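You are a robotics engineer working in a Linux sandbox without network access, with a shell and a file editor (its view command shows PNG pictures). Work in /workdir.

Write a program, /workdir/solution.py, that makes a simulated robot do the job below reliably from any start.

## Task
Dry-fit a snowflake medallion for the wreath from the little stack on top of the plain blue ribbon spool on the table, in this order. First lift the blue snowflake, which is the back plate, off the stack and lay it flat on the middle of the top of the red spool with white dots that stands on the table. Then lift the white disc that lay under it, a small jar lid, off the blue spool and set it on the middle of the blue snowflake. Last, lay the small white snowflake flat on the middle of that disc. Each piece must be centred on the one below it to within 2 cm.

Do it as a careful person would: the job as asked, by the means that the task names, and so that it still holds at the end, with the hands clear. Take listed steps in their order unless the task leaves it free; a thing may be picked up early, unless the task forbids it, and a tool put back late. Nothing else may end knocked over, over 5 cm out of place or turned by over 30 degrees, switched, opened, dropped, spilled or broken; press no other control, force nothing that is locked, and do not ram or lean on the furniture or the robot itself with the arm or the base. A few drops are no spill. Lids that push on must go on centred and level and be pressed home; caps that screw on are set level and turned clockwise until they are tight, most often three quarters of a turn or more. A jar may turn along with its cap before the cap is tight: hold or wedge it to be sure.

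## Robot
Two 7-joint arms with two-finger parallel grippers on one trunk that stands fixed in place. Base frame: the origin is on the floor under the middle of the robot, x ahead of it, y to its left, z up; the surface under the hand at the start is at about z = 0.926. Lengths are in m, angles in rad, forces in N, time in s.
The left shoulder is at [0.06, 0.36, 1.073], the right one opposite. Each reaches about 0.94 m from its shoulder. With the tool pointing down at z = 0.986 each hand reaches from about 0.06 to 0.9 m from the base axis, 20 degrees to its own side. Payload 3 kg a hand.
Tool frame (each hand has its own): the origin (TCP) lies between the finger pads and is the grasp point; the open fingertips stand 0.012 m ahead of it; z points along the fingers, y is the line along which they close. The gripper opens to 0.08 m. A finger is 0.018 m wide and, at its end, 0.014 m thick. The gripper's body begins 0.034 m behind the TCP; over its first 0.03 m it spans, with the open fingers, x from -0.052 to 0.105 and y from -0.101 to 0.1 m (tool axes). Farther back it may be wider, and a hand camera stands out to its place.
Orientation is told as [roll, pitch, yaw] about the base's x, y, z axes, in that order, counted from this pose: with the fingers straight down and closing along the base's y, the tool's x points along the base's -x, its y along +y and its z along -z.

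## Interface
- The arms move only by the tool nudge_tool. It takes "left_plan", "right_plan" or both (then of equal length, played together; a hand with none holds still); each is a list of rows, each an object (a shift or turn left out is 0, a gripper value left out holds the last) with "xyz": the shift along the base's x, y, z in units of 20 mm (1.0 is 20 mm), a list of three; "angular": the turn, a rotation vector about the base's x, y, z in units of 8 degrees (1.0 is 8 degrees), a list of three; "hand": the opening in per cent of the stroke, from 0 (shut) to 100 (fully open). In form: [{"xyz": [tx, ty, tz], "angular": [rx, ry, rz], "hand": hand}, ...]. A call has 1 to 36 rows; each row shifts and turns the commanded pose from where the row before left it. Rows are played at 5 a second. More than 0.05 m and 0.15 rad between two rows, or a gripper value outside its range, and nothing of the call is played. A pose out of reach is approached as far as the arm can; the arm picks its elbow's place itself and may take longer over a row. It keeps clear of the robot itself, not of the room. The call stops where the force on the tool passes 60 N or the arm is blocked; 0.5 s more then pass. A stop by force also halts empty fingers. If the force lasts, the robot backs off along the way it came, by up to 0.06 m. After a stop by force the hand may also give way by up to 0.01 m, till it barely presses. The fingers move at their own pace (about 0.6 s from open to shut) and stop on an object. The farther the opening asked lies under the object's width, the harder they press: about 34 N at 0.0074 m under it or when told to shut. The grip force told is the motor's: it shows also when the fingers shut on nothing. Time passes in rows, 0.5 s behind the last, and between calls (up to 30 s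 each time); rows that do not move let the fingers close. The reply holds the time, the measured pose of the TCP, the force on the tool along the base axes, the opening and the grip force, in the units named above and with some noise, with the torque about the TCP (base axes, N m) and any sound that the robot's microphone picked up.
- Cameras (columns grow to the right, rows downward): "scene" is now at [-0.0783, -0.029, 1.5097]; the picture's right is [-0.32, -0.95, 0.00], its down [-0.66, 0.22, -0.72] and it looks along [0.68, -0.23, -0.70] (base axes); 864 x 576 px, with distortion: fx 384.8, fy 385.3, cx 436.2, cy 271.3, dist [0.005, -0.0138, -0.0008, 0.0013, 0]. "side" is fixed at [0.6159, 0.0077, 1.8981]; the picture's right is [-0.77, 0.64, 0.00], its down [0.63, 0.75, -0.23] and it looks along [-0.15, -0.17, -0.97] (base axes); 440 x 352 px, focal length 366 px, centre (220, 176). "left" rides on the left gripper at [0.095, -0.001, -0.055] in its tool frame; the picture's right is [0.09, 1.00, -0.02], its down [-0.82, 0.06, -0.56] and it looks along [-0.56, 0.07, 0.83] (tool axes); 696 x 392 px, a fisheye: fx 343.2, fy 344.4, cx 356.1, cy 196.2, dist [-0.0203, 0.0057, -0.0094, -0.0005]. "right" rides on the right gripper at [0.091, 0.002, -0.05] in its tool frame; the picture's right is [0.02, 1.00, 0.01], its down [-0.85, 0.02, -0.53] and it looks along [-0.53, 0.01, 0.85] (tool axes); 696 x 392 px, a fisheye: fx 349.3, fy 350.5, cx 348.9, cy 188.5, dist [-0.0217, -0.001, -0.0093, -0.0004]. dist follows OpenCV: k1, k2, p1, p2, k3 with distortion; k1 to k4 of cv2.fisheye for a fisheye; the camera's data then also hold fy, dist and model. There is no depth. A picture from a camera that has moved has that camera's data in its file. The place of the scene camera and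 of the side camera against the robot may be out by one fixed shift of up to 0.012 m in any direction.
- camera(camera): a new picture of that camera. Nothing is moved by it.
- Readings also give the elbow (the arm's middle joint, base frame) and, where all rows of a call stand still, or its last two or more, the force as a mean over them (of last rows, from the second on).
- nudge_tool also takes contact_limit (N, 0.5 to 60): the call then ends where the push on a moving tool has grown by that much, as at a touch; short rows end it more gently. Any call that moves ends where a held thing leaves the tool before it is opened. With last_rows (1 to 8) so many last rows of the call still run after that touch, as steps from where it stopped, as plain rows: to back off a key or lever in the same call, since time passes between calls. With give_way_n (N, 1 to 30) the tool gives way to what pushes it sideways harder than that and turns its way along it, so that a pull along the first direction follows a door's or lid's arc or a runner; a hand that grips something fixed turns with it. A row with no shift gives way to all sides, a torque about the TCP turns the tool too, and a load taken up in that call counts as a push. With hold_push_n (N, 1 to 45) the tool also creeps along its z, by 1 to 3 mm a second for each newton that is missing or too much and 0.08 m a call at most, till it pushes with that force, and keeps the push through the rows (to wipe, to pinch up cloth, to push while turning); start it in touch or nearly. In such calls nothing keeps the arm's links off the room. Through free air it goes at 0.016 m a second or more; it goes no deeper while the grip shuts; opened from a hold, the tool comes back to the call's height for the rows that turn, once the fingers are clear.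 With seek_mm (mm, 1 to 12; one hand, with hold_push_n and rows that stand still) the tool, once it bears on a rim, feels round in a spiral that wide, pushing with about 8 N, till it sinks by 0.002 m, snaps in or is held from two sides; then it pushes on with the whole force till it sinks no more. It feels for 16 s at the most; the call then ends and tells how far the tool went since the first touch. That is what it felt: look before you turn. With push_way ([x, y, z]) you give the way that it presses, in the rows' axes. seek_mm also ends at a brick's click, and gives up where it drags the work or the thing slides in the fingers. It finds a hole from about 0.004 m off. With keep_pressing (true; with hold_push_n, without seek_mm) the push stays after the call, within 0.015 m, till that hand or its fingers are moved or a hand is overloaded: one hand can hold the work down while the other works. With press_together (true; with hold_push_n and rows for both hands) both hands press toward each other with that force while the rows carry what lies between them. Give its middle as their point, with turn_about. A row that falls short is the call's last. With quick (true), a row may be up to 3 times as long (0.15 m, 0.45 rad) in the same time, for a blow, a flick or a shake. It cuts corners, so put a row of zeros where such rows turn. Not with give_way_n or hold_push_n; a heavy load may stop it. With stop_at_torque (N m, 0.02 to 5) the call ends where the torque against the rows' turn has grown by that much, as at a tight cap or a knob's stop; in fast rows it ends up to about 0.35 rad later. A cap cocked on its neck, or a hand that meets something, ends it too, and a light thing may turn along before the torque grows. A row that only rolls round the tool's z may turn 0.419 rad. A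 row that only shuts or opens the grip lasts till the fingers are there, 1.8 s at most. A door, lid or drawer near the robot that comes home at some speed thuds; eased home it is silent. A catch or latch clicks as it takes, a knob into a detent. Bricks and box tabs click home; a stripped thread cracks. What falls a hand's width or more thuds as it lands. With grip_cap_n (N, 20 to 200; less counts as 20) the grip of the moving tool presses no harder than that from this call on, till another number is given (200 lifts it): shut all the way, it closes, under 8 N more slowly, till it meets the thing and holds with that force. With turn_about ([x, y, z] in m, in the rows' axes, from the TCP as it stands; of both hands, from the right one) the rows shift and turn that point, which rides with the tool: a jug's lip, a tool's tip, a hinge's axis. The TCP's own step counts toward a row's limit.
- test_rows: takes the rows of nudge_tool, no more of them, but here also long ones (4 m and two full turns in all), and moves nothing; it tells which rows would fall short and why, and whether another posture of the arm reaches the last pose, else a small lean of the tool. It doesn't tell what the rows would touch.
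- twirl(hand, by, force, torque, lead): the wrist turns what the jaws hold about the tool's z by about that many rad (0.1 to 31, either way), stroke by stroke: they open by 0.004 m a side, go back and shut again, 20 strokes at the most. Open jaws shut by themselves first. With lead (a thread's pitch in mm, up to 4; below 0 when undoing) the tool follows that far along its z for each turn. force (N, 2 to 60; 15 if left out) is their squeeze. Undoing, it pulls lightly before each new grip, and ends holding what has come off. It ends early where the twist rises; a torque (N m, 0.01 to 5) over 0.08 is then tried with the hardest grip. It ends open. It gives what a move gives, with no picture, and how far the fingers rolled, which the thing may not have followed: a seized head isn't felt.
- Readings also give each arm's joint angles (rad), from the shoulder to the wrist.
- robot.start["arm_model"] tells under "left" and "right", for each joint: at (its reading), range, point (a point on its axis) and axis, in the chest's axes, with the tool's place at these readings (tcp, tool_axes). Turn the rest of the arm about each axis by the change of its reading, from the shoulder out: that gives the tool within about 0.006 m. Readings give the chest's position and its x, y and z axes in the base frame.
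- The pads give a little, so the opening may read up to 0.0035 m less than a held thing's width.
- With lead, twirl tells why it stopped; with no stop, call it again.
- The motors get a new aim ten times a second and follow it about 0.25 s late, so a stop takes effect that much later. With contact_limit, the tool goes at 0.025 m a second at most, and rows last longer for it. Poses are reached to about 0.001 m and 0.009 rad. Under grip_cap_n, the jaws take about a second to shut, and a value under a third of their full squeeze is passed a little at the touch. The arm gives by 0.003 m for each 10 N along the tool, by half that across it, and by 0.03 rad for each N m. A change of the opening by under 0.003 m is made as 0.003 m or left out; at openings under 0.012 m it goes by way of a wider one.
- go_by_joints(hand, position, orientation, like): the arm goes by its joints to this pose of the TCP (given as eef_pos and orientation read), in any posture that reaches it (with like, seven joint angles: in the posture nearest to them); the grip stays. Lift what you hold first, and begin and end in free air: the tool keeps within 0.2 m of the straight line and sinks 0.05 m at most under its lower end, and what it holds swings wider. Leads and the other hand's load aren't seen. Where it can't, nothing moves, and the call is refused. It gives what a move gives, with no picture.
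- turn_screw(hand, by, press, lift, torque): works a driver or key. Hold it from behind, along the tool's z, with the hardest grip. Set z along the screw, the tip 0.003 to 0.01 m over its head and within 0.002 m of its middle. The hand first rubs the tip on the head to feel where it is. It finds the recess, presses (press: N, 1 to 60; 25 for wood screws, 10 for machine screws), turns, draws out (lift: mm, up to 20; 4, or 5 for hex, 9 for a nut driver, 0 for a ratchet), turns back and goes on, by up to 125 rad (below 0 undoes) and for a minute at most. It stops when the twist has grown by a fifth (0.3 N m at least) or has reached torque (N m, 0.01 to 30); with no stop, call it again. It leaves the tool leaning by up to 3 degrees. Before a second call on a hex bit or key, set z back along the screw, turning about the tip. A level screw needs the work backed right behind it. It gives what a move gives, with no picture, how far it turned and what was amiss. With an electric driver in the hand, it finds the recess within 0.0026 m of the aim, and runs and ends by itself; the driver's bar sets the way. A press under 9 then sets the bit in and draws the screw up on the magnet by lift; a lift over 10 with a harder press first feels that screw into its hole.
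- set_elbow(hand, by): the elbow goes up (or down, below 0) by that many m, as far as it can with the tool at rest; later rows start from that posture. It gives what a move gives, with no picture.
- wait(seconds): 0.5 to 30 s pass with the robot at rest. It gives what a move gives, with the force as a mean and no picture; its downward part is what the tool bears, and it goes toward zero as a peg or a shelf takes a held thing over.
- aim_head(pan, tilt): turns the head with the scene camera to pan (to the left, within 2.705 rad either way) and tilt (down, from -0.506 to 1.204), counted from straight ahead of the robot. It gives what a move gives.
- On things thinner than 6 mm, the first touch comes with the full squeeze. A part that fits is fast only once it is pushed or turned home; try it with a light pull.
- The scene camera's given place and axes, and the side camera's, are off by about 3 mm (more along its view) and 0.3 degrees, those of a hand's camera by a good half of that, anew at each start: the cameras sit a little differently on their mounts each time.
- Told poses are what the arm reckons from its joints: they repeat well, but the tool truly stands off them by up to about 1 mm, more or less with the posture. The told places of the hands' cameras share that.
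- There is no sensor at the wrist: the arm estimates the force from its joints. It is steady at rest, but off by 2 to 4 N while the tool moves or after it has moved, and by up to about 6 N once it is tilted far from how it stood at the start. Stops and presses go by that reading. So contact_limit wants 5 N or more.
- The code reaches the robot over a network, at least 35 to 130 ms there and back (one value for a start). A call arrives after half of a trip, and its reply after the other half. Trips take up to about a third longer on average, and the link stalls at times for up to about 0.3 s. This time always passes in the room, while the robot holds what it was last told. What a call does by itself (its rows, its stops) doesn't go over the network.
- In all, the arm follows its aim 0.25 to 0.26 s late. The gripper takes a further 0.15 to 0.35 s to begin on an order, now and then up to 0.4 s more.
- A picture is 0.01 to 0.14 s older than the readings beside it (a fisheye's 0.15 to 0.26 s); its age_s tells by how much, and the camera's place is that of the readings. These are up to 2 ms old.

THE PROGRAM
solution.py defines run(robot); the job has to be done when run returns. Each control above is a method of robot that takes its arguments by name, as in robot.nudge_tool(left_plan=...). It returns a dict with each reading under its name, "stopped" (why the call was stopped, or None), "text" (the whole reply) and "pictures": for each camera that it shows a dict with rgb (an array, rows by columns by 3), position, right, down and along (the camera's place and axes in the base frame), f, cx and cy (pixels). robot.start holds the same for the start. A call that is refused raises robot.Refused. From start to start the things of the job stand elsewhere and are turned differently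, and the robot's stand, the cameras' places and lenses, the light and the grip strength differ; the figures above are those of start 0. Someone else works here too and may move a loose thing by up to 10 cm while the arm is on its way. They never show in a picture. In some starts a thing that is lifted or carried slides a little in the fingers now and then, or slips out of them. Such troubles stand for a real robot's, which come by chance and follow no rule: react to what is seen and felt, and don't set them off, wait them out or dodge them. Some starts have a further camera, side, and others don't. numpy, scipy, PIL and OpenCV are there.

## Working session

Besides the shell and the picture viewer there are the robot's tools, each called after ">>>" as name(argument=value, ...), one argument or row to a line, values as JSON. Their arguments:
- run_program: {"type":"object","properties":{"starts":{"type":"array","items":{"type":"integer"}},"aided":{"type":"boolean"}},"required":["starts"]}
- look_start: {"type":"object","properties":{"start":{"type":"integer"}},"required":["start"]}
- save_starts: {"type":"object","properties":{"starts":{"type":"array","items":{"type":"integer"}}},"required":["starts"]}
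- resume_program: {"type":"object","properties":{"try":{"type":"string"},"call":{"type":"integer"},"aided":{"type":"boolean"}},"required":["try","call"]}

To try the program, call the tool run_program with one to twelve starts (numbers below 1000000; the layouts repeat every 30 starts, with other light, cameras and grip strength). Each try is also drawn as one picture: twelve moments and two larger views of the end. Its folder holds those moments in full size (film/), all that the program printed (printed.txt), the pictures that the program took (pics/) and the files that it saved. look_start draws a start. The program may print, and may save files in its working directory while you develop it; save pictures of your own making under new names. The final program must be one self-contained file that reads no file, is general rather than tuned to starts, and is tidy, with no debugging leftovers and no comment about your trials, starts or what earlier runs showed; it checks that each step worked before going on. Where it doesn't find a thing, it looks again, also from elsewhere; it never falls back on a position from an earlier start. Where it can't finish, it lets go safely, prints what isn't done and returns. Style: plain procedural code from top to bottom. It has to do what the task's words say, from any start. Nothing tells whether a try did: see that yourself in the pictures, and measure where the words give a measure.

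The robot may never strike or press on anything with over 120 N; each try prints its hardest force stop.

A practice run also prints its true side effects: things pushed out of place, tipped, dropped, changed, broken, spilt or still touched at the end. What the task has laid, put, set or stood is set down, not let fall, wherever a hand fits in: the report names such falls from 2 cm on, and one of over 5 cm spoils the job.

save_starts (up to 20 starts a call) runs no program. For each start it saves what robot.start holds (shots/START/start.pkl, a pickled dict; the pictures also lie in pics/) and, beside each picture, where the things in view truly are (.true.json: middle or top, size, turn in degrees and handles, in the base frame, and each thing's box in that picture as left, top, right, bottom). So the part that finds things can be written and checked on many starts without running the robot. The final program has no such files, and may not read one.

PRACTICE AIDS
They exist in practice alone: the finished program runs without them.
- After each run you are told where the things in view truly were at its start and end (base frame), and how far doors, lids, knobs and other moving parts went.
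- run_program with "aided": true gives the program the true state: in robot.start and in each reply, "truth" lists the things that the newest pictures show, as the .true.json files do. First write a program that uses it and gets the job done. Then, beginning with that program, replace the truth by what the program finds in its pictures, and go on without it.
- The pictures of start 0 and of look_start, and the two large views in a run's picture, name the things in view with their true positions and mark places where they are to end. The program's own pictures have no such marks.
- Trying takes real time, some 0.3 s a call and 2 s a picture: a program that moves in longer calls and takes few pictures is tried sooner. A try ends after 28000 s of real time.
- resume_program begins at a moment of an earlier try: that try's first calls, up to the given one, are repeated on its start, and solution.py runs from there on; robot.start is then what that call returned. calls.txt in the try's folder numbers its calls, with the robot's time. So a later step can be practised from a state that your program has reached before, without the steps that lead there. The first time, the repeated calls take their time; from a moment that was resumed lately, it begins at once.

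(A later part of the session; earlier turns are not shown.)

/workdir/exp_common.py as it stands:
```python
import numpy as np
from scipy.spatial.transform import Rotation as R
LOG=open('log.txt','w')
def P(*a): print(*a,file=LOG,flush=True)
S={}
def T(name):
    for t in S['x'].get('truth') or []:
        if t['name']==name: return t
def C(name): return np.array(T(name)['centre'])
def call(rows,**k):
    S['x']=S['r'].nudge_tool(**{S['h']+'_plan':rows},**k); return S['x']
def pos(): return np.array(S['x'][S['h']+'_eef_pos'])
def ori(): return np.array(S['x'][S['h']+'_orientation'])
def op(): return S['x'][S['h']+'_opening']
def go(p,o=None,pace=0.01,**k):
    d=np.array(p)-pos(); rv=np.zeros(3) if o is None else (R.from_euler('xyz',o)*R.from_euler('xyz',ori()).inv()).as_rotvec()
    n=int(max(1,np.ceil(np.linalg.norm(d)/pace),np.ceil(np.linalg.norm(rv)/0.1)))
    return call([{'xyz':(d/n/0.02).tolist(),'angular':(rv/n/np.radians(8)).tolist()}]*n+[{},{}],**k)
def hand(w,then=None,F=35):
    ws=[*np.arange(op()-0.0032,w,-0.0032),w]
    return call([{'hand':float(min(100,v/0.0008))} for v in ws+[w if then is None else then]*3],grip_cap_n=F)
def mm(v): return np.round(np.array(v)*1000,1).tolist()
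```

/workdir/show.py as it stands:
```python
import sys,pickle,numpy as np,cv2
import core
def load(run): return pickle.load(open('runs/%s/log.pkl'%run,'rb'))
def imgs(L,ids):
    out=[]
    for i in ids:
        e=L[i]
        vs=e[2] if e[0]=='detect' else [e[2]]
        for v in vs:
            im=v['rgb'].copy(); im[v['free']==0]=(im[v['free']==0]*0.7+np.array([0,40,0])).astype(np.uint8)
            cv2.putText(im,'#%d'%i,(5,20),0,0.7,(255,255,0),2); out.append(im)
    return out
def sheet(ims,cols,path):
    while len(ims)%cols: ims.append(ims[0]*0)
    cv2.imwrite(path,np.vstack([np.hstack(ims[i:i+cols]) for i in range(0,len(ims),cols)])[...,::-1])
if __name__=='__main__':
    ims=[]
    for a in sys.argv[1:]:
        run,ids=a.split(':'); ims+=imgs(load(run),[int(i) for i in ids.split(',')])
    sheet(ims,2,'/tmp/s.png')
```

```bash
cd /workdir && python3 - <<'E'
from show import *
L=load('015_start22')
for i,e in enumerate(L):
    T=e[-1]
    print(i,e[0],{k[:9]:(v['centre'],v['yaw']) for k,v in T.items() if k in('spare dotted ribbon spool','white jar lid','blue snowflake ornament')})
    if i>12: break
E
sed -n 64,80p runs/015_start22/calls.txt
python3 - <<'E'
import glob,pickle,numpy as np
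# any spontaneous moves of spools / white flake in all logs
for r in sorted(glob.glob('/workdir/runs/01[0-5]_*/log.pkl')):
    L=pickle.load(open(r,'rb')); last={}
    for i,e in enumerate(L):
        for k,v in e[-1].items():
            if 'centre' not in v: continue
            if k in last and np.linalg.norm(np.subtract(v['centre'],last[k])[:2])>0.006 and abs(v['centre'][2]-last[k][2])<0.003 and 'blue snow' not in k and 'lid' not in k: print(r[14:26],i,e[0],k,last[k],v['centre'])
            last[k]=v['centre']
E
```

```text
0 survey {'blue snow': ([0.627, 0.208, 1.04], -83.0), 'spare dot': ([0.613, 0.004, 0.987], -19.0), 'white jar': ([0.627, 0.208, 1.031], -83.0)}
1 detect {'blue snow': ([0.627, 0.208, 1.04], -83.0), 'spare dot': ([0.613, 0.004, 0.987], -19.0), 'white jar': ([0.627, 0.208, 1.031], -83.0)}
2 detect {'blue snow': ([0.627, 0.208, 1.04], -83.0), 'spare dot': ([0.613, 0.004, 0.987], -19.0), 'white jar': ([0.627, 0.208, 1.031], -83.0)}
3 detect {'blue snow': ([0.627, 0.208, 1.04], -83.0), 'spare dot': ([0.613, 0.004, 0.987], -19.0), 'white jar': ([0.627, 0.208, 1.031], -83.0)}
4 shift {'blue snow': ([0.627, 0.208, 1.04], -83.0), 'spare dot': ([0.613, 0.004, 0.987], -19.0), 'white jar': ([0.627, 0.208, 1.031], -83.0)}
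5 shift {'blue snow': ([0.613, 0.004, 1.078], -83.0), 'spare dot': ([0.613, 0.004, 0.987], -19.0), 'white jar': ([0.627, 0.207, 1.031], -83.0)}
6 detect {'blue snow': ([0.613, 0.003, 1.026], -83.0), 'spare dot': ([0.613, 0.004, 0.987], -19.0), 'white jar': ([0.627, 0.207, 1.031], -83.0)}
7 detect {'blue snow': ([0.613, 0.003, 1.026], -83.0), 'spare dot': ([0.613, 0.004, 0.987], -19.0), 'white jar': ([0.627, 0.207, 1.031], -83.0)}
8 detect {'blue snow': ([0.613, 0.003, 1.026], -83.0), 'spare dot': ([0.613, 0.004, 0.987], -19.0), 'white jar': ([0.627, 0.207, 1.031], -83.0)}
9 shift {'blue snow': ([0.613, 0.003, 1.026], -83.0), 'spare dot': ([0.613, 0.004, 0.987], -19.0), 'white jar': ([0.627, 0.207, 1.031], -83.0)}
10 shift {'blue snow': ([0.613, 0.003, 1.026], -83.0), 'spare dot': ([0.613, 0.004, 0.987], -19.0), 'white jar': ([0.613, 0.003, 1.073], -83.0)}
11 detect {'blue snow': ([0.601, 0.011, 1.026], -98.0), 'spare dot': ([0.6, 0.011, 0.987], -34.0), 'white jar': ([0.616, 0.005, 1.035], -78.0)}
12 detect {'blue snow': ([0.601, 0.011, 1.026], -98.0), 'spare dot': ([0.6, 0.011, 0.987], -34.0), 'white jar': ([0.616, 0.005, 1.035], -78.0)}
13 shift {'blue snow': ([0.601, 0.011, 1.026], -98.0), 'spare dot': ([0.6, 0.011, 0.987], -34.0), 'white jar': ([0.616, 0.005, 1.035], -78.0)}
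64 99.8 s nudge_tool
65 99.9 s camera
66 104.7 s nudge_tool
67 104.7 s camera
68 108.7 s nudge_tool
69 112.7 s nudge_tool
70 114.6 s nudge_tool
71 117.8 s nudge_tool
72 117.9 s camera
73 122.1 s nudge_tool
74 123.2 s nudge_tool
75 124.8 s nudge_tool
76 126.5 s nudge_tool
77 128.1 s nudge_tool
78 131.3 s nudge_tool
79 131.4 s camera
80 133.4 s nudge_tool
010_start0/l 2 detect zip tie [0.981, 0.026, 0.958] [0.978, 0.077, 0.958]
010_start0/l 2 detect zip tie head end [0.991, 0.031, 0.949] [0.988, 0.083, 0.949]
010_start0/l 4 shift zip tie [0.978, 0.077, 0.958] [1.015, 0.097, 0.958]
010_start0/l 4 shift zip tie head end [0.988, 0.083, 0.949] [0.991, 0.031, 0.949]
010_start0/l 5 shift zip tie [1.015, 0.097, 0.958] [0.981, 0.026, 0.958]
010_start0/l 9 detect zip tie [0.981, 0.026, 0.958] [1.016, 0.047, 0.958]
010_start0/l 10 shift zip tie [1.016, 0.047, 0.958] [1.015, 0.097, 0.958]
010_start0/l 11 shift zip tie [1.015, 0.097, 0.958] [0.981, 0.026, 0.958]
011_start1/l 1 detect zip tie [0.908, 0.186, 0.975] [0.953, 0.159, 0.975]
011_start1/l 2 detect zip tie [0.953, 0.159, 0.975] [0.976, 0.234, 0.975]
011_start1/l 5 shift zip tie [0.976, 0.234, 0.975] [0.953, 0.159, 0.975]
011_start1/l 7 detect mesh petal [1.001, -0.112, 0.961] [1.058, -0.093, 0.96]
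011_start1/l 7 detect zip tie head end [0.962, 0.166, 0.966] [0.925, 0.143, 0.966]
011_start1/l 9 detect zip tie head end [0.925, 0.143, 0.966] [0.951, 0.216, 0.966]
011_start1/l 10 shift zip tie [0.953, 0.159, 0.975] [0.976, 0.234, 0.975]
011_start1/l 10 shift zip tie head end [0.951, 0.216, 0.966] [0.962, 0.166, 0.966]
011_start1/l 11 shift zip tie [0.976, 0.234, 0.975] [0.953, 0.159, 0.975]
011_start1/l 13 detect mesh petal [1.001, -0.112, 0.961] [1.058, -0.093, 0.96]
011_start1/l 13 detect zip tie head end [0.962, 0.166, 0.966] [0.925, 0.143, 0.966]
011_start1/l 17 shift mesh petal [1.058, -0.093, 0.96] [1.001, -0.112, 0.961]
011_start1/l 17 shift zip tie head end [0.925, 0.143, 0.966] [0.962, 0.166, 0.966]
011_start1/l 19 detect zip tie head end [0.962, 0.166, 0.966] [0.916, 0.193, 0.966]
011_start10/ 2 detect zip tie [0.866, 0.0, 0.825] [0.931, 0.034, 0.825]
011_start10/ 2 detect zip tie head end [0.876, -0.039, 0.817] [0.911, -0.024, 0.817]
011_start10/ 4 detect zip tie [0.931, 0.034, 0.825] [0.898, 0.016, 0.825]
011_start10/ 4 detect zip tie head end [0.911, -0.024, 0.817] [0.907, 0.022, 0.817]
011_start10/ 6 shift zip tie [0.898, 0.016, 0.825] [0.866, 0.0, 0.825]
011_start10/ 6 shift zip tie head end [0.907, 0.022, 0.817] [0.876, -0.039, 0.817]
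011_start10/ 10 detect zip tie [0.866, 0.0, 0.825] [0.898, 0.016, 0.825]
011_start10/ 10 detect zip tie head end [0.876, -0.039, 0.817] [0.907, 0.022, 0.817]
011_start10/ 11 detect zip tie [0.898, 0.016, 0.825] [0.932, -0.01, 0.825]
011_start10/ 12 shift zip tie [0.932, -0.01, 0.825] [0.898, 0.016, 0.825]
011_start10/ 13 shift zip tie [0.898, 0.016, 0.825] [0.866, 0.0, 0.825]
011_start10/ 13 shift zip tie head end [0.907, 0.022, 0.817] [0.876, -0.039, 0.817]
011_start10/ 21 detect zip tie [0.866, 0.0, 0.825] [0.902, -0.028, 0.825]
011_start11/ 2 detect zip tie [0.921, 0.189, 0.851] [0.948, 0.213, 0.851]
011_start11/ 2 detect zip tie head end [0.887, 0.219, 0.843] [0.928, 0.196, 0.843]
011_start11/ 4 detect zip tie [0.948, 0.213, 0.851] [0.91, 0.234, 0.851]
011_start11/ 5 shift zip tie head end [0.928, 0.196, 0.843] [0.917, 0.241, 0.843]
011_start11/ 6 shift zip tie [0.91, 0.234, 0.851] [0.921, 0.189, 0.851]
011_start11/ 6 shift zip tie head end [0.917, 0.241, 0.843] [0.887, 0.219, 0.843]
011_start11/ 10 detect zip tie [0.921, 0.189, 0.851] [0.939, 0.257, 0.851]
011_start11/ 10 detect zip tie head end [0.887, 0.219, 0.843] [0.917, 0.241, 0.843]
011_start11/ 11 shift zip tie [0.939, 0.257, 0.851] [0.91, 0.234, 0.851]
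011_start11/ 12 shift zip tie [0.91, 0.234, 0.851] [0.921, 0.189, 0.851]
011_start11/ 12 shift zip tie head end [0.917, 0.241, 0.843] [0.887, 0.219, 0.843]
011_start11/ 17 shift mesh petal [1.021, -0.034, 0.837] [0.97, -0.053, 0.839]
011_start11/ 18 detect white snowflake ornament [0.545, -0.107, 0.825] [0.535, -0.091, 0.825]
011_start11/ 18 detect zip tie [0.921, 0.189, 0.851] [0.887, 0.168, 0.851]
011_start11/ 20 shift zip tie [0.887, 0.168, 0.851] [0.948, 0.213, 0.851]
011_start11/ 22 detect zip tie [0.948, 0.213, 0.851] [0.921, 0.189, 0.851]
011_start12/ 2 detect zip tie [0.951, 0.17, 0.835] [0.97, 0.236, 0.835]
011_start12/ 2 detect zip tie head end [0.919, 0.199, 0.827] [0.959, 0.176, 0.827]
011_start12/ 4 detect zip tie [0.97, 0.236, 0.835] [0.951, 0.17, 0.835]
011_start12/ 4 detect zip tie head end [0.959, 0.176, 0.827] [0.949, 0.22, 0.827]
011_start12/ 5 shift zip tie [0.951, 0.17, 0.835] [0.941, 0.214, 0.835]
011_start12/ 5 shift zip tie head end [0.949, 0.22, 0.827] [0.959, 0.176, 0.827]
011_start12/ 6 shift zip tie [0.941, 0.214, 0.835] [0.951, 0.17, 0.835]
011_start12/ 8 detect zip tie head end [0.959, 0.176, 0.827] [0.919, 0.199, 0.827]
011_start12/ 10 detect zip tie [0.951, 0.17, 0.835] [0.941, 0.214, 0.835]
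011_start12/ 10 detect zip tie head end [0.919, 0.199, 0.827] [0.959, 0.176, 0.827]
011_start12/ 11 shift zip tie head end [0.959, 0.176, 0.827] [0.949, 0.22, 0.827]
011_start12/ 12 shift zip tie [0.941, 0.214, 0.835] [0.951, 0.17, 0.835]
011_start12/ 12 shift zip tie head end [0.949, 0.22, 0.827] [0.959, 0.176, 0.827]
011_start12/ 14 detect zip tie head end [0.959, 0.176, 0.827] [0.919, 0.199, 0.827]
011_start12/ 18 shift zip tie head end [0.919, 0.199, 0.827] [0.959, 0.176, 0.827]
011_start12/ 20 detect zip tie head end [0.959, 0.176, 0.827] [0.919, 0.199, 0.827]
011_start13/ 2 detect zip tie [0.975, 0.123, 0.865] [1.0, 0.189, 0.865]
011_start13/ 2 detect zip tie head end [0.949, 0.11, 0.857] [0.983, 0.128, 0.857]
011_start13/ 4 shift zip tie [1.0, 0.189, 0.865] [0.975, 0.123, 0.865]
011_start13/ 5 shift zip tie [0.975, 0.123, 0.865] [0.936, 0.15, 0.865]
011_start13/ 5 shift zip tie head end [0.983, 0.128, 0.857] [0.949, 0.11, 0.857]
011_start13/ 6 detect zip tie [0.936, 0.15, 0.865] [0.975, 0.123, 0.865]
011_start13/ 7 shift zip tie [0.975, 0.123, 0.865] [0.936, 0.15, 0.865]
011_start13/ 8 detect zip tie [0.936, 0.15, 0.865] [0.975, 0.123, 0.865]
011_start13/ 9 shift zip tie [0.975, 0.123, 0.865] [0.936, 0.15, 0.865]
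011_start13/ 10 detect zip tie [0.936, 0.15, 0.865] [0.975, 0.123, 0.865]
011_start13/ 12 detect zip tie [0.975, 0.123, 0.865] [0.968, 0.169, 0.865]
011_start13/ 12 detect zip tie head end [0.949, 0.11, 0.857] [0.977, 0.174, 0.857]
011_start13/ 13 shift zip tie [0.968, 0.169, 0.865] [0.975, 0.123, 0.865]
011_start13/ 13 shift zip tie head end [0.977, 0.174, 0.857] [0.983, 0.128, 0.857]
011_start13/ 14 shift zip tie head end [0.983, 0.128, 0.857] [0.949, 0.11, 0.857]
011_start13/ 18 detect zip tie [0.975, 0.123, 0.865] [0.94, 0.105, 0.865]
011_start13/ 19 shift zip tie [0.94, 0.105, 0.865] [0.936, 0.15, 0.865]
011_start13/ 19 shift zip tie head end [0.949, 0.11, 0.857] [0.944, 0.156, 0.857]
011_start13/ 20 shift zip tie head end [0.944, 0.156, 0.857] [0.949, 0.11, 0.857]
011_start13/ 22 detect zip tie [0.936, 0.15, 0.865] [0.975, 0.123, 0.865]
011_start17/ 1 detect zip tie [0.922, 0.071, 0.865] [0.958, 0.041, 0.865]
011_start17/ 2 detect zip tie [0.958, 0.041, 0.865] [0.956, 0.087, 0.865]
011_start17/ 2 detect zip tie head end [0.931, 0.076, 0.857] [0.964, 0.092, 0.857]
011_start17/ 4 shift zip tie [0.956, 0.087, 0.865] [0.958, 0.041, 0.865]
011_start17/ 4 shift zip tie head end [0.964, 0.092, 0.857] [0.967, 0.046, 0.857]
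011_start17/ 5 shift zip tie head end [0.967, 0.046, 0.857] [0.931, 0.076, 0.857]
011_start17/ 7 detect zip tie head end [0.931, 0.076, 0.857] [0.967, 0.046, 0.857]
011_start17/ 9 detect zip tie [0.958, 0.041, 0.865] [0.956, 0.087, 0.865]
011_start17/ 10 shift zip tie [0.956, 0.087, 0.865] [0.958, 0.041, 0.865]
011_start17/ 11 shift zip tie head end [0.967, 0.046, 0.857] [0.931, 0.076, 0.857]
011_start17/ 15 detect zip tie [0.958, 0.041, 0.865] [0.922, 0.026, 0.865]
011_start17/ 17 shift zip tie [0.922, 0.026, 0.865] [0.958, 0.041, 0.865]
011_start17/ 17 shift zip tie head end [0.931, 0.076, 0.857] [0.931, 0.031, 0.857]
011_start17/ 19 detect zip tie head end [0.931, 0.031, 0.857] [0.931, 0.076, 0.857]
011_start2/l 2 detect zip tie [0.986, -0.028, 1.001] [1.021, -0.008, 1.001]
011_start2/l 2 detect zip tie head end [0.957, -0.039, 0.992] [0.994, 0.028, 0.992]
011_start2/l 4 shift zip tie [1.021, -0.008, 1.001] [1.021, 0.042, 1.001]
011_start2/l 4 shift zip tie head end [0.994, 0.028, 0.992] [0.996, -0.022, 0.992]
011_start2/l 5 shift zip tie [1.021, 0.042, 1.001] [0.986, -0.028, 1.001]
011_start2/l 5 shift zip tie head end [0.996, -0.022, 0.992] [0.957, -0.039, 0.992]
011_start2/l 7 detect zip tie head end [0.957, -0.039, 0.992] [0.956, 0.012, 0.992]
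011_start2/l 9 detect zip tie [0.986, -0.028, 1.001] [1.021, -0.008, 1.001]
011_start2/l 9 detect zip tie head end [0.956, 0.012, 0.992] [0.994, 0.028, 0.992]
011_start2/l 10 shift zip tie [1.021, -0.008, 1.001] [1.021, 0.042, 1.001]
011_start2/l 10 shift zip tie head end [0.994, 0.028, 0.992] [0.996, -0.022, 0.992]
011_start2/l 11 shift zip tie [1.021, 0.042, 1.001] [0.986, -0.028, 1.001]
011_start2/l 11 shift zip tie head end [0.996, -0.022, 0.992] [0.957, -0.039, 0.992]
011_start2/l 13 detect zip tie [0.986, -0.028, 1.001] [0.947, 0.006, 1.001]
011_start2/l 13 detect zip tie head end [0.957, -0.039, 0.992] [0.956, 0.012, 0.992]
011_start2/l 17 shift zip tie [0.947, 0.006, 1.001] [0.986, -0.028, 1.001]
011_start2/l 17 shift zip tie head end [0.956, 0.012, 0.992] [0.957, -0.039, 0.992]
011_start20/ 2 detect zip tie [0.991, 0.11, 0.845] [1.016, 0.175, 0.846]
011_start20/ 2 detect zip tie head end [0.961, 0.142, 0.837] [0.999, 0.115, 0.837]
011_start20/ 4 detect zip tie [1.016, 0.175, 0.846] [0.985, 0.155, 0.845]
011_start20/ 4 detect zip tie head end [0.999, 0.115, 0.837] [0.993, 0.161, 0.837]
011_start20/ 6 shift zip tie [0.985, 0.155, 0.845] [0.991, 0.11, 0.845]
011_start20/ 6 shift zip tie head end [0.993, 0.161, 0.837] [0.961, 0.142, 0.837]
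011_start20/ 8 detect zip tie [0.991, 0.11, 0.845] [0.985, 0.155, 0.845]
011_start20/ 8 detect zip tie head end [0.961, 0.142, 0.837] [0.999, 0.115, 0.837]
011_start20/ 10 detect zip tie [0.985, 0.155, 0.845] [0.953, 0.137, 0.845]
011_start20/ 10 detect zip tie head end [0.999, 0.115, 0.837] [0.965, 0.097, 0.838]
011_start20/ 11 detect zip tie [0.953, 0.137, 0.845] [0.991, 0.11, 0.845]
011_start20/ 11 detect zip tie head end [0.965, 0.097, 0.838] [0.961, 0.142, 0.837]
011_start20/ 12 detect zip tie [0.991, 0.11, 0.845] [0.985, 0.155, 0.845]
011_start20/ 12 detect zip tie head end [0.961, 0.142, 0.837] [0.999, 0.115, 0.837]
011_start20/ 13 shift zip tie head end [0.999, 0.115, 0.837] [0.993, 0.161, 0.837]
011_start20/ 14 shift zip tie [0.985, 0.155, 0.845] [0.991, 0.11, 0.845]
011_start20/ 14 shift zip tie head end [0.993, 0.161, 0.837] [0.961, 0.142, 0.837]
011_start20/ 16 detect zip tie [0.991, 0.11, 0.845] [0.985, 0.155, 0.845]
011_start20/ 16 detect zip tie head end [0.961, 0.142, 0.837] [0.999, 0.115, 0.837]
011_start20/ 18 shift zip tie [0.985, 0.155, 0.845] [0.991, 0.11, 0.845]
011_start20/ 19 shift zip tie head end [0.999, 0.115, 0.837] [0.961, 0.142, 0.837]
011_start20/ 21 detect zip tie [0.991, 0.11, 0.845] [0.985, 0.155, 0.845]
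011_start20/ 21 detect zip tie head end [0.961, 0.142, 0.837] [0.999, 0.115, 0.837]
011_start20/ 23 detect zip tie [0.985, 0.155, 0.845] [0.953, 0.137, 0.845]
011_start20/ 23 detect zip tie head end [0.999, 0.115, 0.837] [0.965, 0.097, 0.838]
011_start20/ 24 detect zip tie [0.953, 0.137, 0.845] [0.991, 0.11, 0.845]
011_start20/ 27 detect white snowflake ornament [0.483, 0.146, 0.819] [0.529, 0.065, 0.819]
011_start20/ 29 shift zip tie [0.991, 0.11, 0.845] [0.953, 0.137, 0.845]
011_start20/ 29 shift zip tie head end [0.965, 0.097, 0.838] [0.961, 0.142, 0.837]
011_start20/ 30 shift zip tie [0.953, 0.137, 0.845] [1.02, 0.131, 0.845]
011_start20/ 30 shift zip tie head end [0.961, 0.142, 0.837] [0.999, 0.115, 0.837]
011_start20/ 32 detect zip tie [1.02, 0.131, 0.845] [0.991, 0.11, 0.845]
011_start20/ 33 shift zip tie [0.991, 0.11, 0.845] [0.985, 0.155, 0.845]
011_start20/ 33 shift zip tie head end [0.999, 0.115, 0.837] [0.961, 0.142, 0.837]
011_start20/ 34 shift zip tie [0.985, 0.155, 0.845] [1.02, 0.131, 0.845]
011_start20/ 34 shift zip tie head end [0.961, 0.142, 0.837] [0.999, 0.115, 0.837]
011_start20/ 36 detect zip tie [1.02, 0.131, 0.845] [0.991, 0.11, 0.845]
011_start20/ 36 detect zip tie head end [0.999, 0.115, 0.837] [0.961, 0.142, 0.837]
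011_start20/ 37 detect zip tie [0.991, 0.11, 0.845] [0.953, 0.137, 0.845]
011_start20/ 38 detect zip tie [0.953, 0.137, 0.845] [0.991, 0.11, 0.845]
011_start20/ 39 shift zip tie [0.991, 0.11, 0.845] [0.985, 0.155, 0.845]
011_start20/ 39 shift zip tie head end [0.961, 0.142, 0.837] [0.993, 0.161, 0.837]
011_start20/ 40 detect white snowflake ornament [0.711, 0.055, 0.821] [0.709, 0.062, 0.821]
011_start20/ 40 detect spare plain ribbon spool [0.721, 0.133, 0.852] [0.726, 0.163, 0.852]
< truncated lines 194-387 >
... [0.901, 0.099, 0.866] [0.934, 0.117, 0.866]
012_start6/l 16 detect zip tie head end [0.915, 0.059, 0.858] [0.91, 0.104, 0.858]
012_start6/l 17 detect zip tie head end [0.91, 0.104, 0.858] [0.949, 0.077, 0.858]
012_start6/l 18 detect mesh petal [0.929, -0.132, 0.865] [0.9, -0.086, 0.863]
012_start6/l 18 detect zip tie [0.934, 0.117, 0.866] [0.966, 0.138, 0.866]
012_start6/l 19 detect mesh petal [0.9, -0.086, 0.863] [0.929, -0.132, 0.865]
012_start6/l 19 detect zip tie [0.966, 0.138, 0.866] [0.905, 0.053, 0.866]
012_start6/l 19 detect zip tie head end [0.949, 0.077, 0.858] [0.915, 0.059, 0.858]
012_start6/l 22 shift zip tie [0.905, 0.053, 0.866] [0.901, 0.099, 0.866]
012_start6/l 23 detect zip tie [0.901, 0.099, 0.866] [0.941, 0.071, 0.866]
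012_start9/l 2 detect zip tie [0.964, 0.161, 0.865] [1.001, 0.136, 0.865]
012_start9/l 4 shift zip tie [1.001, 0.136, 0.865] [0.971, 0.115, 0.865]
012_start9/l 4 shift zip tie head end [0.972, 0.167, 0.857] [0.979, 0.12, 0.857]
012_start9/l 6 detect zip tie [0.971, 0.115, 0.865] [0.964, 0.161, 0.865]
012_start9/l 6 detect zip tie head end [0.979, 0.12, 0.857] [0.972, 0.167, 0.857]
012_start9/l 8 detect zip tie [0.964, 0.161, 0.865] [1.001, 0.136, 0.865]
012_start9/l 9 shift zip tie [1.001, 0.136, 0.865] [0.971, 0.115, 0.865]
012_start9/l 9 shift zip tie head end [0.972, 0.167, 0.857] [0.979, 0.12, 0.857]
012_start9/l 15 shift zip tie [0.971, 0.115, 0.865] [1.001, 0.136, 0.865]
012_start9/l 15 shift zip tie head end [0.979, 0.12, 0.857] [0.939, 0.148, 0.857]
012_start9/l 16 detect zip tie [1.001, 0.136, 0.865] [0.971, 0.115, 0.865]
015_start14/ 2 detect zip tie [0.988, 0.131, 0.864] [1.021, 0.152, 0.864]
015_start14/ 2 detect zip tie head end [0.997, 0.137, 0.855] [1.003, 0.091, 0.855]
015_start14/ 5 shift zip tie [1.021, 0.152, 0.864] [0.988, 0.131, 0.864]
015_start14/ 5 shift zip tie head end [1.003, 0.091, 0.855] [0.997, 0.137, 0.855]
015_start14/ 8 detect zip tie [0.988, 0.131, 0.864] [1.021, 0.152, 0.864]
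015_start14/ 8 detect zip tie head end [0.997, 0.137, 0.855] [1.003, 0.091, 0.855]
015_start14/ 10 shift zip tie [1.021, 0.152, 0.864] [0.988, 0.131, 0.864]
015_start14/ 10 shift zip tie head end [1.003, 0.091, 0.855] [0.997, 0.137, 0.855]
015_start14/ 11 detect zip tie head end [0.997, 0.137, 0.855] [1.003, 0.091, 0.855]
015_start14/ 15 shift zip tie head end [1.003, 0.091, 0.855] [0.997, 0.137, 0.855]
015_start14/ 16 detect zip tie head end [0.997, 0.137, 0.855] [1.003, 0.091, 0.855]
015_start16/ 2 detect zip tie [0.953, 0.148, 0.988] [0.987, 0.173, 0.989]
015_start16/ 5 shift zip tie [0.987, 0.173, 0.989] [0.953, 0.148, 0.988]
015_start16/ 8 detect zip tie [0.953, 0.148, 0.988] [0.987, 0.173, 0.989]
015_start16/ 10 shift zip tie [0.987, 0.173, 0.989] [0.953, 0.148, 0.988]
015_start16/ 15 shift zip tie head end [0.973, 0.105, 0.979] [0.936, 0.082, 0.979]
015_start16/ 16 detect zip tie head end [0.936, 0.082, 0.979] [0.973, 0.105, 0.979]
015_start21/ 2 detect zip tie [0.927, 0.085, 0.882] [0.96, 0.104, 0.882]
015_start21/ 2 detect zip tie head end [0.936, 0.09, 0.874] [0.941, 0.044, 0.874]
015_start21/ 5 shift zip tie [0.96, 0.104, 0.882] [0.927, 0.085, 0.882]
015_start21/ 5 shift zip tie head end [0.941, 0.044, 0.874] [0.936, 0.09, 0.874]
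015_start21/ 8 detect zip tie [0.927, 0.085, 0.882] [0.96, 0.104, 0.882]
015_start21/ 8 detect zip tie head end [0.936, 0.09, 0.874] [0.941, 0.044, 0.874]
015_start21/ 10 shift zip tie [0.96, 0.104, 0.882] [0.927, 0.085, 0.882]
015_start21/ 10 shift zip tie head end [0.941, 0.044, 0.874] [0.936, 0.09, 0.874]
015_start21/ 15 shift zip tie head end [0.936, 0.09, 0.874] [0.941, 0.044, 0.874]
015_start21/ 16 detect zip tie [0.927, 0.085, 0.882] [0.933, 0.039, 0.882]
015_start22/ 2 detect zip tie [0.926, 0.22, 0.978] [0.945, 0.294, 0.978]
015_start22/ 2 detect zip tie head end [0.888, 0.251, 0.969] [0.934, 0.227, 0.969]
015_start22/ 5 shift zip tie [0.945, 0.294, 0.978] [0.926, 0.22, 0.978]
015_start22/ 5 shift zip tie head end [0.934, 0.227, 0.969] [0.888, 0.251, 0.969]
015_start22/ 8 detect zip tie [0.926, 0.22, 0.978] [0.945, 0.294, 0.978]
015_start22/ 8 detect zip tie head end [0.888, 0.251, 0.969] [0.934, 0.227, 0.969]
015_start22/ 10 shift zip tie [0.945, 0.294, 0.978] [0.926, 0.22, 0.978]
015_start22/ 10 shift zip tie head end [0.934, 0.227, 0.969] [0.888, 0.251, 0.969]
015_start22/ 11 detect spare dotted ribbon spool [0.613, 0.004, 0.987] [0.6, 0.011, 0.987]
015_start23/ 2 detect zip tie [0.949, -0.002, 0.915] [0.988, 0.014, 0.915]
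015_start23/ 2 detect zip tie head end [0.959, 0.003, 0.906] [0.997, 0.019, 0.906]
015_start23/ 5 shift zip tie head end [0.997, 0.019, 0.906] [0.959, 0.003, 0.906]
015_start23/ 8 detect zip tie head end [0.959, 0.003, 0.906] [0.997, 0.019, 0.906]
015_start23/ 10 shift zip tie head end [0.997, 0.019, 0.906] [0.959, 0.003, 0.906]
015_start25/ 2 detect zip tie [0.944, 0.237, 0.886] [0.974, 0.259, 0.886]
015_start25/ 4 shift zip tie [0.974, 0.259, 0.886] [0.954, 0.191, 0.886]
015_start25/ 5 shift zip tie [0.954, 0.191, 0.886] [0.944, 0.237, 0.886]
015_start25/ 8 detect zip tie [0.944, 0.237, 0.886] [0.974, 0.259, 0.886]
015_start25/ 9 shift zip tie [0.974, 0.259, 0.886] [0.954, 0.191, 0.886]
015_start25/ 10 shift zip tie [0.954, 0.191, 0.886] [0.944, 0.237, 0.886]
015_start25/ 13 detect zip tie [0.944, 0.237, 0.886] [0.92, 0.17, 0.886]
015_start25/ 13 detect zip tie head end [0.962, 0.197, 0.878] [0.929, 0.177, 0.878]
015_start25/ 15 shift zip tie [0.92, 0.17, 0.886] [0.944, 0.237, 0.886]
015_start25/ 15 shift zip tie head end [0.929, 0.177, 0.878] [0.962, 0.197, 0.878]
015_start28/ 2 detect zip tie [0.945, -0.037, 0.928] [0.978, -0.017, 0.928]
015_start28/ 2 detect zip tie head end [0.914, 0.001, 0.919] [0.954, -0.032, 0.919]
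015_start28/ 5 shift zip tie [0.978, -0.017, 0.928] [0.945, -0.037, 0.928]
015_start28/ 5 shift zip tie head end [0.954, -0.032, 0.919] [0.916, -0.048, 0.919]
015_start28/ 6 detect zip tie head end [0.916, -0.048, 0.919] [0.914, 0.001, 0.919]
015_start28/ 7 detect zip tie [0.945, -0.037, 0.928] [0.978, -0.017, 0.928]
015_start28/ 8 detect zip tie [0.978, -0.017, 0.928] [0.945, -0.037, 0.928]
015_start28/ 10 detect zip tie [0.945, -0.037, 0.928] [0.977, 0.032, 0.928]
015_start28/ 10 detect zip tie head end [0.914, 0.001, 0.919] [0.954, -0.032, 0.919]
015_start28/ 11 shift zip tie [0.977, 0.032, 0.928] [0.978, -0.017, 0.928]
015_start28/ 11 shift zip tie head end [0.954, -0.032, 0.919] [0.987, 0.037, 0.919]
015_start28/ 14 shift zip tie [0.978, -0.017, 0.928] [0.945, -0.037, 0.928]
015_start28/ 14 shift zip tie head end [0.987, 0.037, 0.919] [0.916, -0.048, 0.919]
015_start28/ 15 detect zip tie head end [0.916, -0.048, 0.919] [0.914, 0.001, 0.919]
015_start28/ 20 detect zip tie head end [0.914, 0.001, 0.919] [0.916, -0.048, 0.919]
015_start28/ 21 detect zip tie [0.945, -0.037, 0.928] [0.905, -0.005, 0.928]
015_start28/ 22 detect zip tie [0.905, -0.005, 0.928] [0.945, -0.037, 0.928]
015_start28/ 22 detect zip tie head end [0.916, -0.048, 0.919] [0.914, 0.001, 0.919]
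015_start28/ 23 detect zip tie [0.945, -0.037, 0.928] [0.905, -0.054, 0.928]
015_start28/ 23 detect zip tie head end [0.914, 0.001, 0.919] [0.916, -0.048, 0.919]
015_start28/ 24 detect zip tie [0.905, -0.054, 0.928] [0.905, -0.005, 0.928]
015_start28/ 24 detect zip tie head end [0.916, -0.048, 0.919] [0.914, 0.001, 0.919]
015_start28/ 25 detect zip tie [0.905, -0.005, 0.928] [0.905, -0.054, 0.928]
015_start28/ 26 detect zip tie [0.905, -0.054, 0.928] [0.945, -0.037, 0.928]
015_start28/ 26 detect zip tie head end [0.914, 0.001, 0.919] [0.954, -0.032, 0.919]
015_start28/ 27 detect zip tie [0.945, -0.037, 0.928] [0.905, -0.054, 0.928]
015_start28/ 27 detect zip tie head end [0.954, -0.032, 0.919] [0.916, -0.048, 0.919]
015_start28/ 30 detect mesh petal [1.082, -0.228, 0.93] [1.048, -0.248, 0.931]
015_start28/ 32 detect zip tie [0.905, -0.054, 0.928] [0.945, -0.037, 0.928]
015_start29/ 1 detect zip tie [0.883, 0.153, 0.936] [0.917, 0.175, 0.936]
015_start29/ 2 detect zip tie [0.917, 0.175, 0.936] [0.951, 0.199, 0.936]
015_start29/ 2 detect zip tie head end [0.926, 0.182, 0.927] [0.936, 0.132, 0.927]
015_start29/ 5 shift zip tie [0.951, 0.199, 0.936] [0.917, 0.175, 0.936]
015_start29/ 6 detect mesh petal [0.982, -0.095, 0.939] [0.926, -0.097, 0.936]
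015_start29/ 6 detect zip tie head end [0.936, 0.132, 0.927] [0.926, 0.182, 0.927]
015_start29/ 8 detect zip tie [0.917, 0.175, 0.936] [0.951, 0.199, 0.936]
015_start29/ 8 detect zip tie head end [0.926, 0.182, 0.927] [0.936, 0.132, 0.927]
015_start29/ 10 shift zip tie [0.951, 0.199, 0.936] [0.917, 0.175, 0.936]
015_start29/ 11 detect mesh petal [0.982, -0.095, 0.939] [0.926, -0.097, 0.936]
015_start29/ 11 detect zip tie head end [0.936, 0.132, 0.927] [0.926, 0.182, 0.927]
015_start29/ 15 shift mesh petal [0.926, -0.097, 0.936] [0.982, -0.095, 0.939]
015_start29/ 15 shift zip tie head end [0.926, 0.182, 0.927] [0.936, 0.132, 0.927]
015_start29/ 16 detect zip tie head end [0.936, 0.132, 0.927] [0.926, 0.182, 0.927]
015_start5/l 2 detect zip tie [0.989, 0.1, 0.912] [1.021, 0.123, 0.912]
015_start5/l 4 shift zip tie [1.021, 0.123, 0.912] [1.052, 0.187, 0.912]
015_start5/l 4 shift zip tie head end [0.998, 0.106, 0.903] [1.031, 0.128, 0.903]
015_start5/l 5 shift zip tie [1.052, 0.187, 0.912] [0.947, 0.128, 0.912]
015_start5/l 5 shift zip tie head end [1.031, 0.128, 0.903] [0.956, 0.135, 0.903]
015_start5/l 6 detect zip tie [0.947, 0.128, 0.912] [0.989, 0.1, 0.912]
015_start5/l 6 detect zip tie head end [0.956, 0.135, 0.903] [0.998, 0.106, 0.903]
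015_start5/l 8 detect zip tie [0.989, 0.1, 0.912] [1.021, 0.123, 0.912]
015_start5/l 9 shift zip tie [1.021, 0.123, 0.912] [1.056, 0.141, 0.912]
015_start5/l 9 shift zip tie head end [0.998, 0.106, 0.903] [1.031, 0.128, 0.903]
015_start5/l 10 shift zip tie [1.056, 0.141, 0.912] [0.947, 0.128, 0.912]
015_start5/l 10 shift zip tie head end [1.031, 0.128, 0.903] [0.956, 0.135, 0.903]
015_start5/l 11 detect zip tie [0.947, 0.128, 0.912] [0.989, 0.1, 0.912]
015_start5/l 11 detect zip tie head end [0.956, 0.135, 0.903] [0.998, 0.106, 0.903]
015_start5/l 16 detect zip tie head end [0.998, 0.106, 0.903] [0.962, 0.086, 0.903]
015_start6/l 1 detect mesh petal [0.968, -0.176, 0.853] [1.02, -0.162, 0.852]
015_start6/l 2 detect zip tie [0.901, 0.099, 0.866] [0.966, 0.138, 0.866]
015_start6/l 2 detect zip tie head end [0.91, 0.104, 0.858] [0.949, 0.077, 0.858]
015_start6/l 5 shift zip tie [0.966, 0.138, 0.866] [0.901, 0.099, 0.866]
015_start6/l 5 shift zip tie head end [0.949, 0.077, 0.858] [0.915, 0.059, 0.858]
015_start6/l 6 detect zip tie [0.901, 0.099, 0.866] [0.941, 0.071, 0.866]
015_start6/l 8 detect zip tie [0.941, 0.071, 0.866] [0.97, 0.093, 0.866]
015_start6/l 8 detect zip tie head end [0.915, 0.059, 0.858] [0.949, 0.077, 0.858]
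015_start6/l 9 shift zip tie [0.97, 0.093, 0.866] [0.966, 0.138, 0.866]
015_start6/l 10 shift zip tie [0.966, 0.138, 0.866] [0.901, 0.099, 0.866]
015_start6/l 10 shift zip tie head end [0.949, 0.077, 0.858] [0.915, 0.059, 0.858]
015_start6/l 11 detect zip tie [0.901, 0.099, 0.866] [0.941, 0.071, 0.866]
015_start6/l 15 shift zip tie [0.941, 0.071, 0.866] [0.901, 0.099, 0.866]
015_start6/l 16 detect zip tie [0.901, 0.099, 0.866] [0.941, 0.071, 0.866]
015_start7/l 1 detect zip tie [0.886, 0.034, 0.941] [0.922, 0.053, 0.941]
015_start7/l 2 detect zip tie [0.922, 0.053, 0.941] [0.957, 0.074, 0.941]
015_start7/l 2 detect zip tie head end [0.931, 0.059, 0.932] [0.937, 0.009, 0.932]
015_start7/l 5 shift zip tie [0.957, 0.074, 0.941] [0.922, 0.053, 0.941]
015_start7/l 6 detect zip tie head end [0.937, 0.009, 0.932] [0.931, 0.059, 0.932]
015_start7/l 7 detect zip tie [0.922, 0.053, 0.941] [0.928, 0.003, 0.941]
015_start7/l 7 detect zip tie head end [0.931, 0.059, 0.932] [0.937, 0.009, 0.932]
015_start7/l 8 detect zip tie [0.928, 0.003, 0.941] [0.922, 0.053, 0.941]
015_start7/l 9 detect zip tie [0.922, 0.053, 0.941] [0.889, -0.016, 0.941]
015_start7/l 9 detect zip tie head end [0.937, 0.009, 0.932] [0.899, -0.01, 0.932]
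015_start7/l 10 detect zip tie [0.889, -0.016, 0.941] [0.922, 0.053, 0.941]
015_start7/l 10 detect zip tie head end [0.899, -0.01, 0.932] [0.931, 0.059, 0.932]
015_start7/l 11 detect zip tie head end [0.931, 0.059, 0.932] [0.937, 0.009, 0.932]
015_start7/l 12 detect zip tie [0.922, 0.053, 0.941] [0.961, 0.025, 0.941]
015_start7/l 12 detect zip tie head end [0.937, 0.009, 0.932] [0.931, 0.059, 0.932]
015_start7/l 13 detect zip tie [0.961, 0.025, 0.941] [0.922, 0.053, 0.941]
015_start7/l 14 shift zip tie [0.922, 0.053, 0.941] [0.961, 0.025, 0.941]
015_start7/l 15 shift zip tie [0.961, 0.025, 0.941] [0.922, 0.053, 0.941]
015_start7/l 15 shift zip tie head end [0.931, 0.059, 0.932] [0.937, 0.009, 0.932]
015_start7/l 16 detect zip tie head end [0.937, 0.009, 0.932] [0.931, 0.059, 0.932]
015_start7/l 18 detect zip tie [0.922, 0.053, 0.941] [0.957, 0.074, 0.941]
015_start7/l 18 detect zip tie head end [0.931, 0.059, 0.932] [0.937, 0.009, 0.932]
015_start7/l 20 shift zip tie [0.957, 0.074, 0.941] [0.922, 0.053, 0.941]
015_start7/l 21 detect zip tie head end [0.937, 0.009, 0.932] [0.931, 0.059, 0.932]
015_start7/l 22 detect zip tie [0.922, 0.053, 0.941] [0.928, 0.003, 0.941]
015_start7/l 22 detect zip tie head end [0.931, 0.059, 0.932] [0.937, 0.009, 0.932]
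015_start7/l 23 detect zip tie [0.928, 0.003, 0.941] [0.922, 0.053, 0.941]
015_start7/l 24 detect zip tie [0.922, 0.053, 0.941] [0.889, -0.016, 0.941]
015_start7/l 24 detect zip tie head end [0.937, 0.009, 0.932] [0.899, -0.01, 0.932]
015_start7/l 25 detect zip tie [0.889, -0.016, 0.941] [0.922, 0.053, 0.941]
015_start7/l 25 detect zip tie head end [0.899, -0.01, 0.932] [0.931, 0.059, 0.932]
015_start7/l 29 shift zip tie head end [0.931, 0.059, 0.932] [0.937, 0.009, 0.932]
015_start7/l 30 detect zip tie head end [0.937, 0.009, 0.932] [0.931, 0.059, 0.932]
015_start7/l 34 shift zip tie head end [0.931, 0.059, 0.932] [0.937, 0.009, 0.932]
015_start8/l 2 detect zip tie [0.964, 0.098, 0.947] [1.004, 0.072, 0.947]
015_start8/l 2 detect zip tie head end [0.973, 0.105, 0.938] [0.981, 0.054, 0.938]
015_start8/l 4 shift zip tie head end [0.981, 0.054, 0.938] [1.009, 0.127, 0.938]
015_start8/l 5 shift zip tie head end [1.009, 0.127, 0.938] [0.973, 0.105, 0.938]
015_start8/l 6 detect zip tie [1.004, 0.072, 0.947] [0.964, 0.098, 0.947]
015_start8/l 8 detect zip tie [0.964, 0.098, 0.947] [1.004, 0.072, 0.947]
015_start8/l 9 shift zip tie [1.004, 0.072, 0.947] [1.041, 0.089, 0.947]
015_start8/l 9 shift zip tie head end [0.973, 0.105, 0.938] [1.009, 0.127, 0.938]
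015_start8/l 10 shift zip tie [1.041, 0.089, 0.947] [1.004, 0.072, 0.947]
015_start8/l 11 detect zip tie [1.004, 0.072, 0.947] [0.964, 0.098, 0.947]
015_start8/l 11 detect zip tie head end [1.009, 0.127, 0.938] [0.981, 0.054, 0.938]
015_start8/l 15 shift zip tie [0.964, 0.098, 0.947] [1.004, 0.072, 0.947]
015_start8/l 16 detect zip tie [1.004, 0.072, 0.947] [0.964, 0.098, 0.947]
```

```bash
cd /workdir && cp exp_common.py solution.py; cat >> solution.py <<'E'
def run(robot):
    S.update(r=robot,h='left'); call([{}]); robot.camera(camera='left'); call([{}])
    def L(tag): print(tag,mm(pos()),op(),'lid',mm(C("white jar lid")),T("white jar lid")['tilt'],'spool',mm(C('spare dotted ribbon spool')),S['x']['left_ft_force'])
    L('start'); w=op(); hand(w+0.018); L('open')
E
```

```text
(no output)
```

>>> resume_program(
  try="015_start22",
  call=74,
  aided=true,
)

```text
start 22: the program ran to its end; ended at 127 s after 4 calls; force stops 0; side effects: the hand isn't clear of snowflake; picture: runs/026_start22/film.png
truly, at the start (base frame, m): blue snowflake ornament middle [0.627, 0.208, 1.04], turned -83.0 degrees; spare dotted ribbon spool middle [0.613, 0.004, 0.987], turned -19.0 degrees; white jar lid middle [0.627, 0.208, 1.031], turned -83.0 degrees; white snowflake ornament middle [0.368, -0.042, 0.949], turned -79.0 degrees; spare plain ribbon spool middle [0.627, 0.208, 0.987], turned -83.0 degrees
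truly, at the end (base frame, m): blue snowflake ornament middle [0.601, 0.011, 1.026], turned -98.0 degrees; spare dotted ribbon spool middle [0.6, 0.011, 0.987], turned -34.0 degrees; white jar lid middle [0.615, 0.004, 1.035], turned -79.0 degrees; white snowflake ornament middle [0.368, -0.042, 0.949], turned -79.0 degrees; spare plain ribbon spool middle [0.627, 0.208, 0.987], turned -83.0 degrees; mesh petal middle [0.902, 0.045, 0.975], its own corners [[0.895, 0.127, 0.97], [0.9, -0.034, 0.98], [0.91, -0.034, 0.986], [0.902, 0.127, 0.97]], 61% lying open; mesh petal middle [0.939, -0.001, 0.978], its own corners [[0.92, 0.062, 0.981], [0.946, -0.081, 0.979], [0.96, -0.079, 0.986], [0.935, 0.064, 0.987]], 62% lying open; red hat mesh square middle [0.741, -0.3, 0.975], its own corners [[0.598, -0.276, 1.013], [0.612, -0.36, 1.029], [0.884, -0.319, 1.032], [0.868, -0.229, 1.014]], 54% lying open; zip tie middle [0.89, 0.195, 0.978]; zip tie head end middle [0.9, 0.203, 0.969]; zip tie middle [0.88, 0.244, 0.978]; zip tie head end middle [0.888, 0.251, 0.969]; zip tie middle [0.926, 0.219, 0.978]; mesh petal middle [0.987, -0.044, 0.965], its own corners [[0.954, 0.02, 0.971], [1.011, -0.128, 0.967], [1.025, -0.123, 0.97], [0.967, 0.025, 0.975]], 66% lying open; mesh petal middle [0.994, 0.005, 0.981], its own corners [[0.962, 0.079, 0.981], [1.018, -0.091, 0.991], [1.032, -0.087, 0.993], [0.975, 0.083, 0.984]], 69% lying open; mesh petal middle [0.996, 0.065, 0.993], its own corners [[0.953, 0.132, 0.983], [1.033, -0.024, 1.01], [1.045, -0.017, 1.008], [0.966, 0.138, 0.986]], 67% lying open
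start [613.3, 3.2, 1044.0] 0.0496 lid [615.0, 3.0, 1039.0] 8 spool [600.0, 11.0, 987.0] [-0.9, -0.8, -0.9]
open [613.3, 3.2, 1044.0] 0.0677 lid [615.0, 4.0, 1035.0] 0 spool [600.0, 11.0, 987.0] [-1.0, -0.7, -0.8]
```

```bash
cd /workdir && cp exp_common.py solution.py; cat >> solution.py <<'E'
def run(robot):
    S.update(r=robot,h='left'); call([{}]); robot.camera(camera='left'); call([{}])
    def L(tag): P(tag,S['x']['time_s'],mm(pos()),op(),'lid',mm(C("white jar lid")),T("white jar lid")['tilt'],'spool',mm(C('spare dotted ribbon spool')),T('spare dotted ribbon spool')['tilt'],S['x']['left_ft_force'])
    L('start'); 
    go([0.6135,0.0025,1.052]); L('down')
    for i in range(12):
        call([{'xyz':[0,0,-0.05]},{},{}]); L('step')
        if S['x']['left_ft_force'][2]>9: break
E
```

```text
(no output)
```

>>> resume_program(
  try="015_start22",
  call=72,
  aided=true,
)

```text
start 22: the program ran to its end; ended at 135 s after 16 calls; force stops 0; side effects: spare ribbon was pushed out of place; kit jar/cap is still touched; snowflake is still touched; picture: runs/027_start22/film.png
truly, at the start (base frame, m): blue snowflake ornament middle [0.627, 0.208, 1.04], turned -83.0 degrees; spare dotted ribbon spool middle [0.613, 0.004, 0.987], turned -19.0 degrees; white jar lid middle [0.627, 0.208, 1.031], turned -83.0 degrees; white snowflake ornament middle [0.368, -0.042, 0.949], turned -79.0 degrees; spare plain ribbon spool middle [0.627, 0.208, 0.987], turned -83.0 degrees
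truly, at the end (base frame, m): blue snowflake ornament middle [0.65, 0.056, 1.026], turned -17.0 degrees; spare dotted ribbon spool middle [0.651, 0.047, 0.987], turned 33.0 degrees; white jar lid middle [0.612, 0.003, 1.038], turned -92.0 degrees; white snowflake ornament middle [0.368, -0.042, 0.949], turned -79.0 degrees; spare plain ribbon spool middle [0.627, 0.208, 0.987], turned -83.0 degrees; mesh petal middle [0.902, 0.045, 0.975], its own corners [[0.895, 0.127, 0.97], [0.9, -0.034, 0.98], [0.91, -0.034, 0.986], [0.902, 0.127, 0.97]], 61% lying open; mesh petal middle [0.939, -0.001, 0.978], its own corners [[0.92, 0.062, 0.981], [0.946, -0.081, 0.979], [0.96, -0.079, 0.986], [0.935, 0.065, 0.987]], 62% lying open; red hat mesh square middle [0.741, -0.3, 0.975], its own corners [[0.598, -0.276, 1.013], [0.612, -0.36, 1.029], [0.884, -0.319, 1.032], [0.868, -0.229, 1.014]], 54% lying open; zip tie middle [0.89, 0.195, 0.978]; zip tie head end middle [0.9, 0.203, 0.969]; zip tie middle [0.88, 0.244, 0.978]; zip tie head end middle [0.889, 0.251, 0.969]; zip tie middle [0.926, 0.22, 0.978]; mesh petal middle [0.987, -0.044, 0.965], its own corners [[0.954, 0.02, 0.971], [1.011, -0.128, 0.967], [1.025, -0.123, 0.97], [0.967, 0.025, 0.975]], 66% lying open; mesh petal middle [0.995, 0.005, 0.981], its own corners [[0.962, 0.079, 0.981], [1.018, -0.091, 0.991], [1.032, -0.086, 0.993], [0.975, 0.083, 0.984]], 69% lying open; mesh petal middle [0.996, 0.065, 0.993], its own corners [[0.953, 0.132, 0.983], [1.033, -0.023, 1.01], [1.045, -0.017, 1.008], [0.966, 0.138, 0.986]], 68% lying open
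```

```bash
cd /workdir && cat runs/027_start22/log.txt
```

```text
start 119.5 [612.8, 2.5, 1081.9] 0.049 lid [613.0, 3.0, 1073.0] 0 spool [613.0, 4.0, 987.0] 0 [0.0, -0.8, 0.3]
down 121.0 [613.4, 2.3, 1051.5] 0.049 lid [613.0, 3.0, 1043.0] 0 spool [613.0, 4.0, 987.0] 0 [-0.3, 0.0, 0.5]
step 122.2 [613.6, 2.3, 1050.6] 0.049 lid [613.0, 3.0, 1042.0] 0 spool [613.0, 4.0, 987.0] 0 [-0.5, 0.0, 0.5]
step 123.4 [613.2, 2.2, 1049.4] 0.049 lid [613.0, 3.0, 1041.0] 0 spool [613.0, 4.0, 987.0] 0 [-0.5, 0.0, 0.8]
step 124.5 [613.5, 2.4, 1048.5] 0.049 lid [613.0, 3.0, 1040.0] 0 spool [613.0, 4.0, 987.0] 0 [-0.6, -0.2, 0.8]
step 125.7 [613.3, 2.5, 1047.4] 0.049 lid [613.0, 3.0, 1039.0] 0 spool [613.0, 4.0, 987.0] 0 [-0.3, -0.2, 0.7]
step 126.8 [613.4, 2.4, 1046.4] 0.049 lid [613.0, 3.0, 1038.0] 0 spool [613.0, 4.0, 987.0] 0 [-0.4, -0.6, 0.5]
step 128.0 [613.6, 2.2, 1045.1] 0.049 lid [613.0, 3.0, 1037.0] 0 spool [613.0, 4.0, 987.0] 0 [-0.5, -0.6, 0.3]
step 129.2 [613.3, 2.4, 1044.3] 0.049 lid [613.0, 3.0, 1036.0] 0 spool [613.0, 4.0, 987.0] 0 [-0.3, -0.4, 0.5]
step 130.3 [613.3, 2.3, 1043.9] 0.049 lid [613.0, 3.0, 1035.0] 0 spool [613.0, 4.0, 987.0] 0 [-0.2, -0.4, 1.9]
step 131.5 [613.3, 2.5, 1042.7] 0.0493 lid [612.0, 3.0, 1041.0] 14 spool [651.0, 47.0, 987.0] 0 [0.5, 0.4, -0.5]
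step 132.6 [613.4, 2.7, 1041.5] 0.0493 lid [612.0, 3.0, 1040.0] 14 spool [651.0, 47.0, 987.0] 0 [0.4, 0.1, 0.1]
step 133.8 [613.7, 2.2, 1040.7] 0.0493 lid [612.0, 3.0, 1039.0] 14 spool [651.0, 47.0, 987.0] 0 [0.5, 0.0, 0.7]
step 134.9 [613.7, 2.2, 1040.4] 0.0493 lid [612.0, 3.0, 1038.0] 14 spool [651.0, 47.0, 987.0] 0 [0.7, -0.1, 2.5]
```

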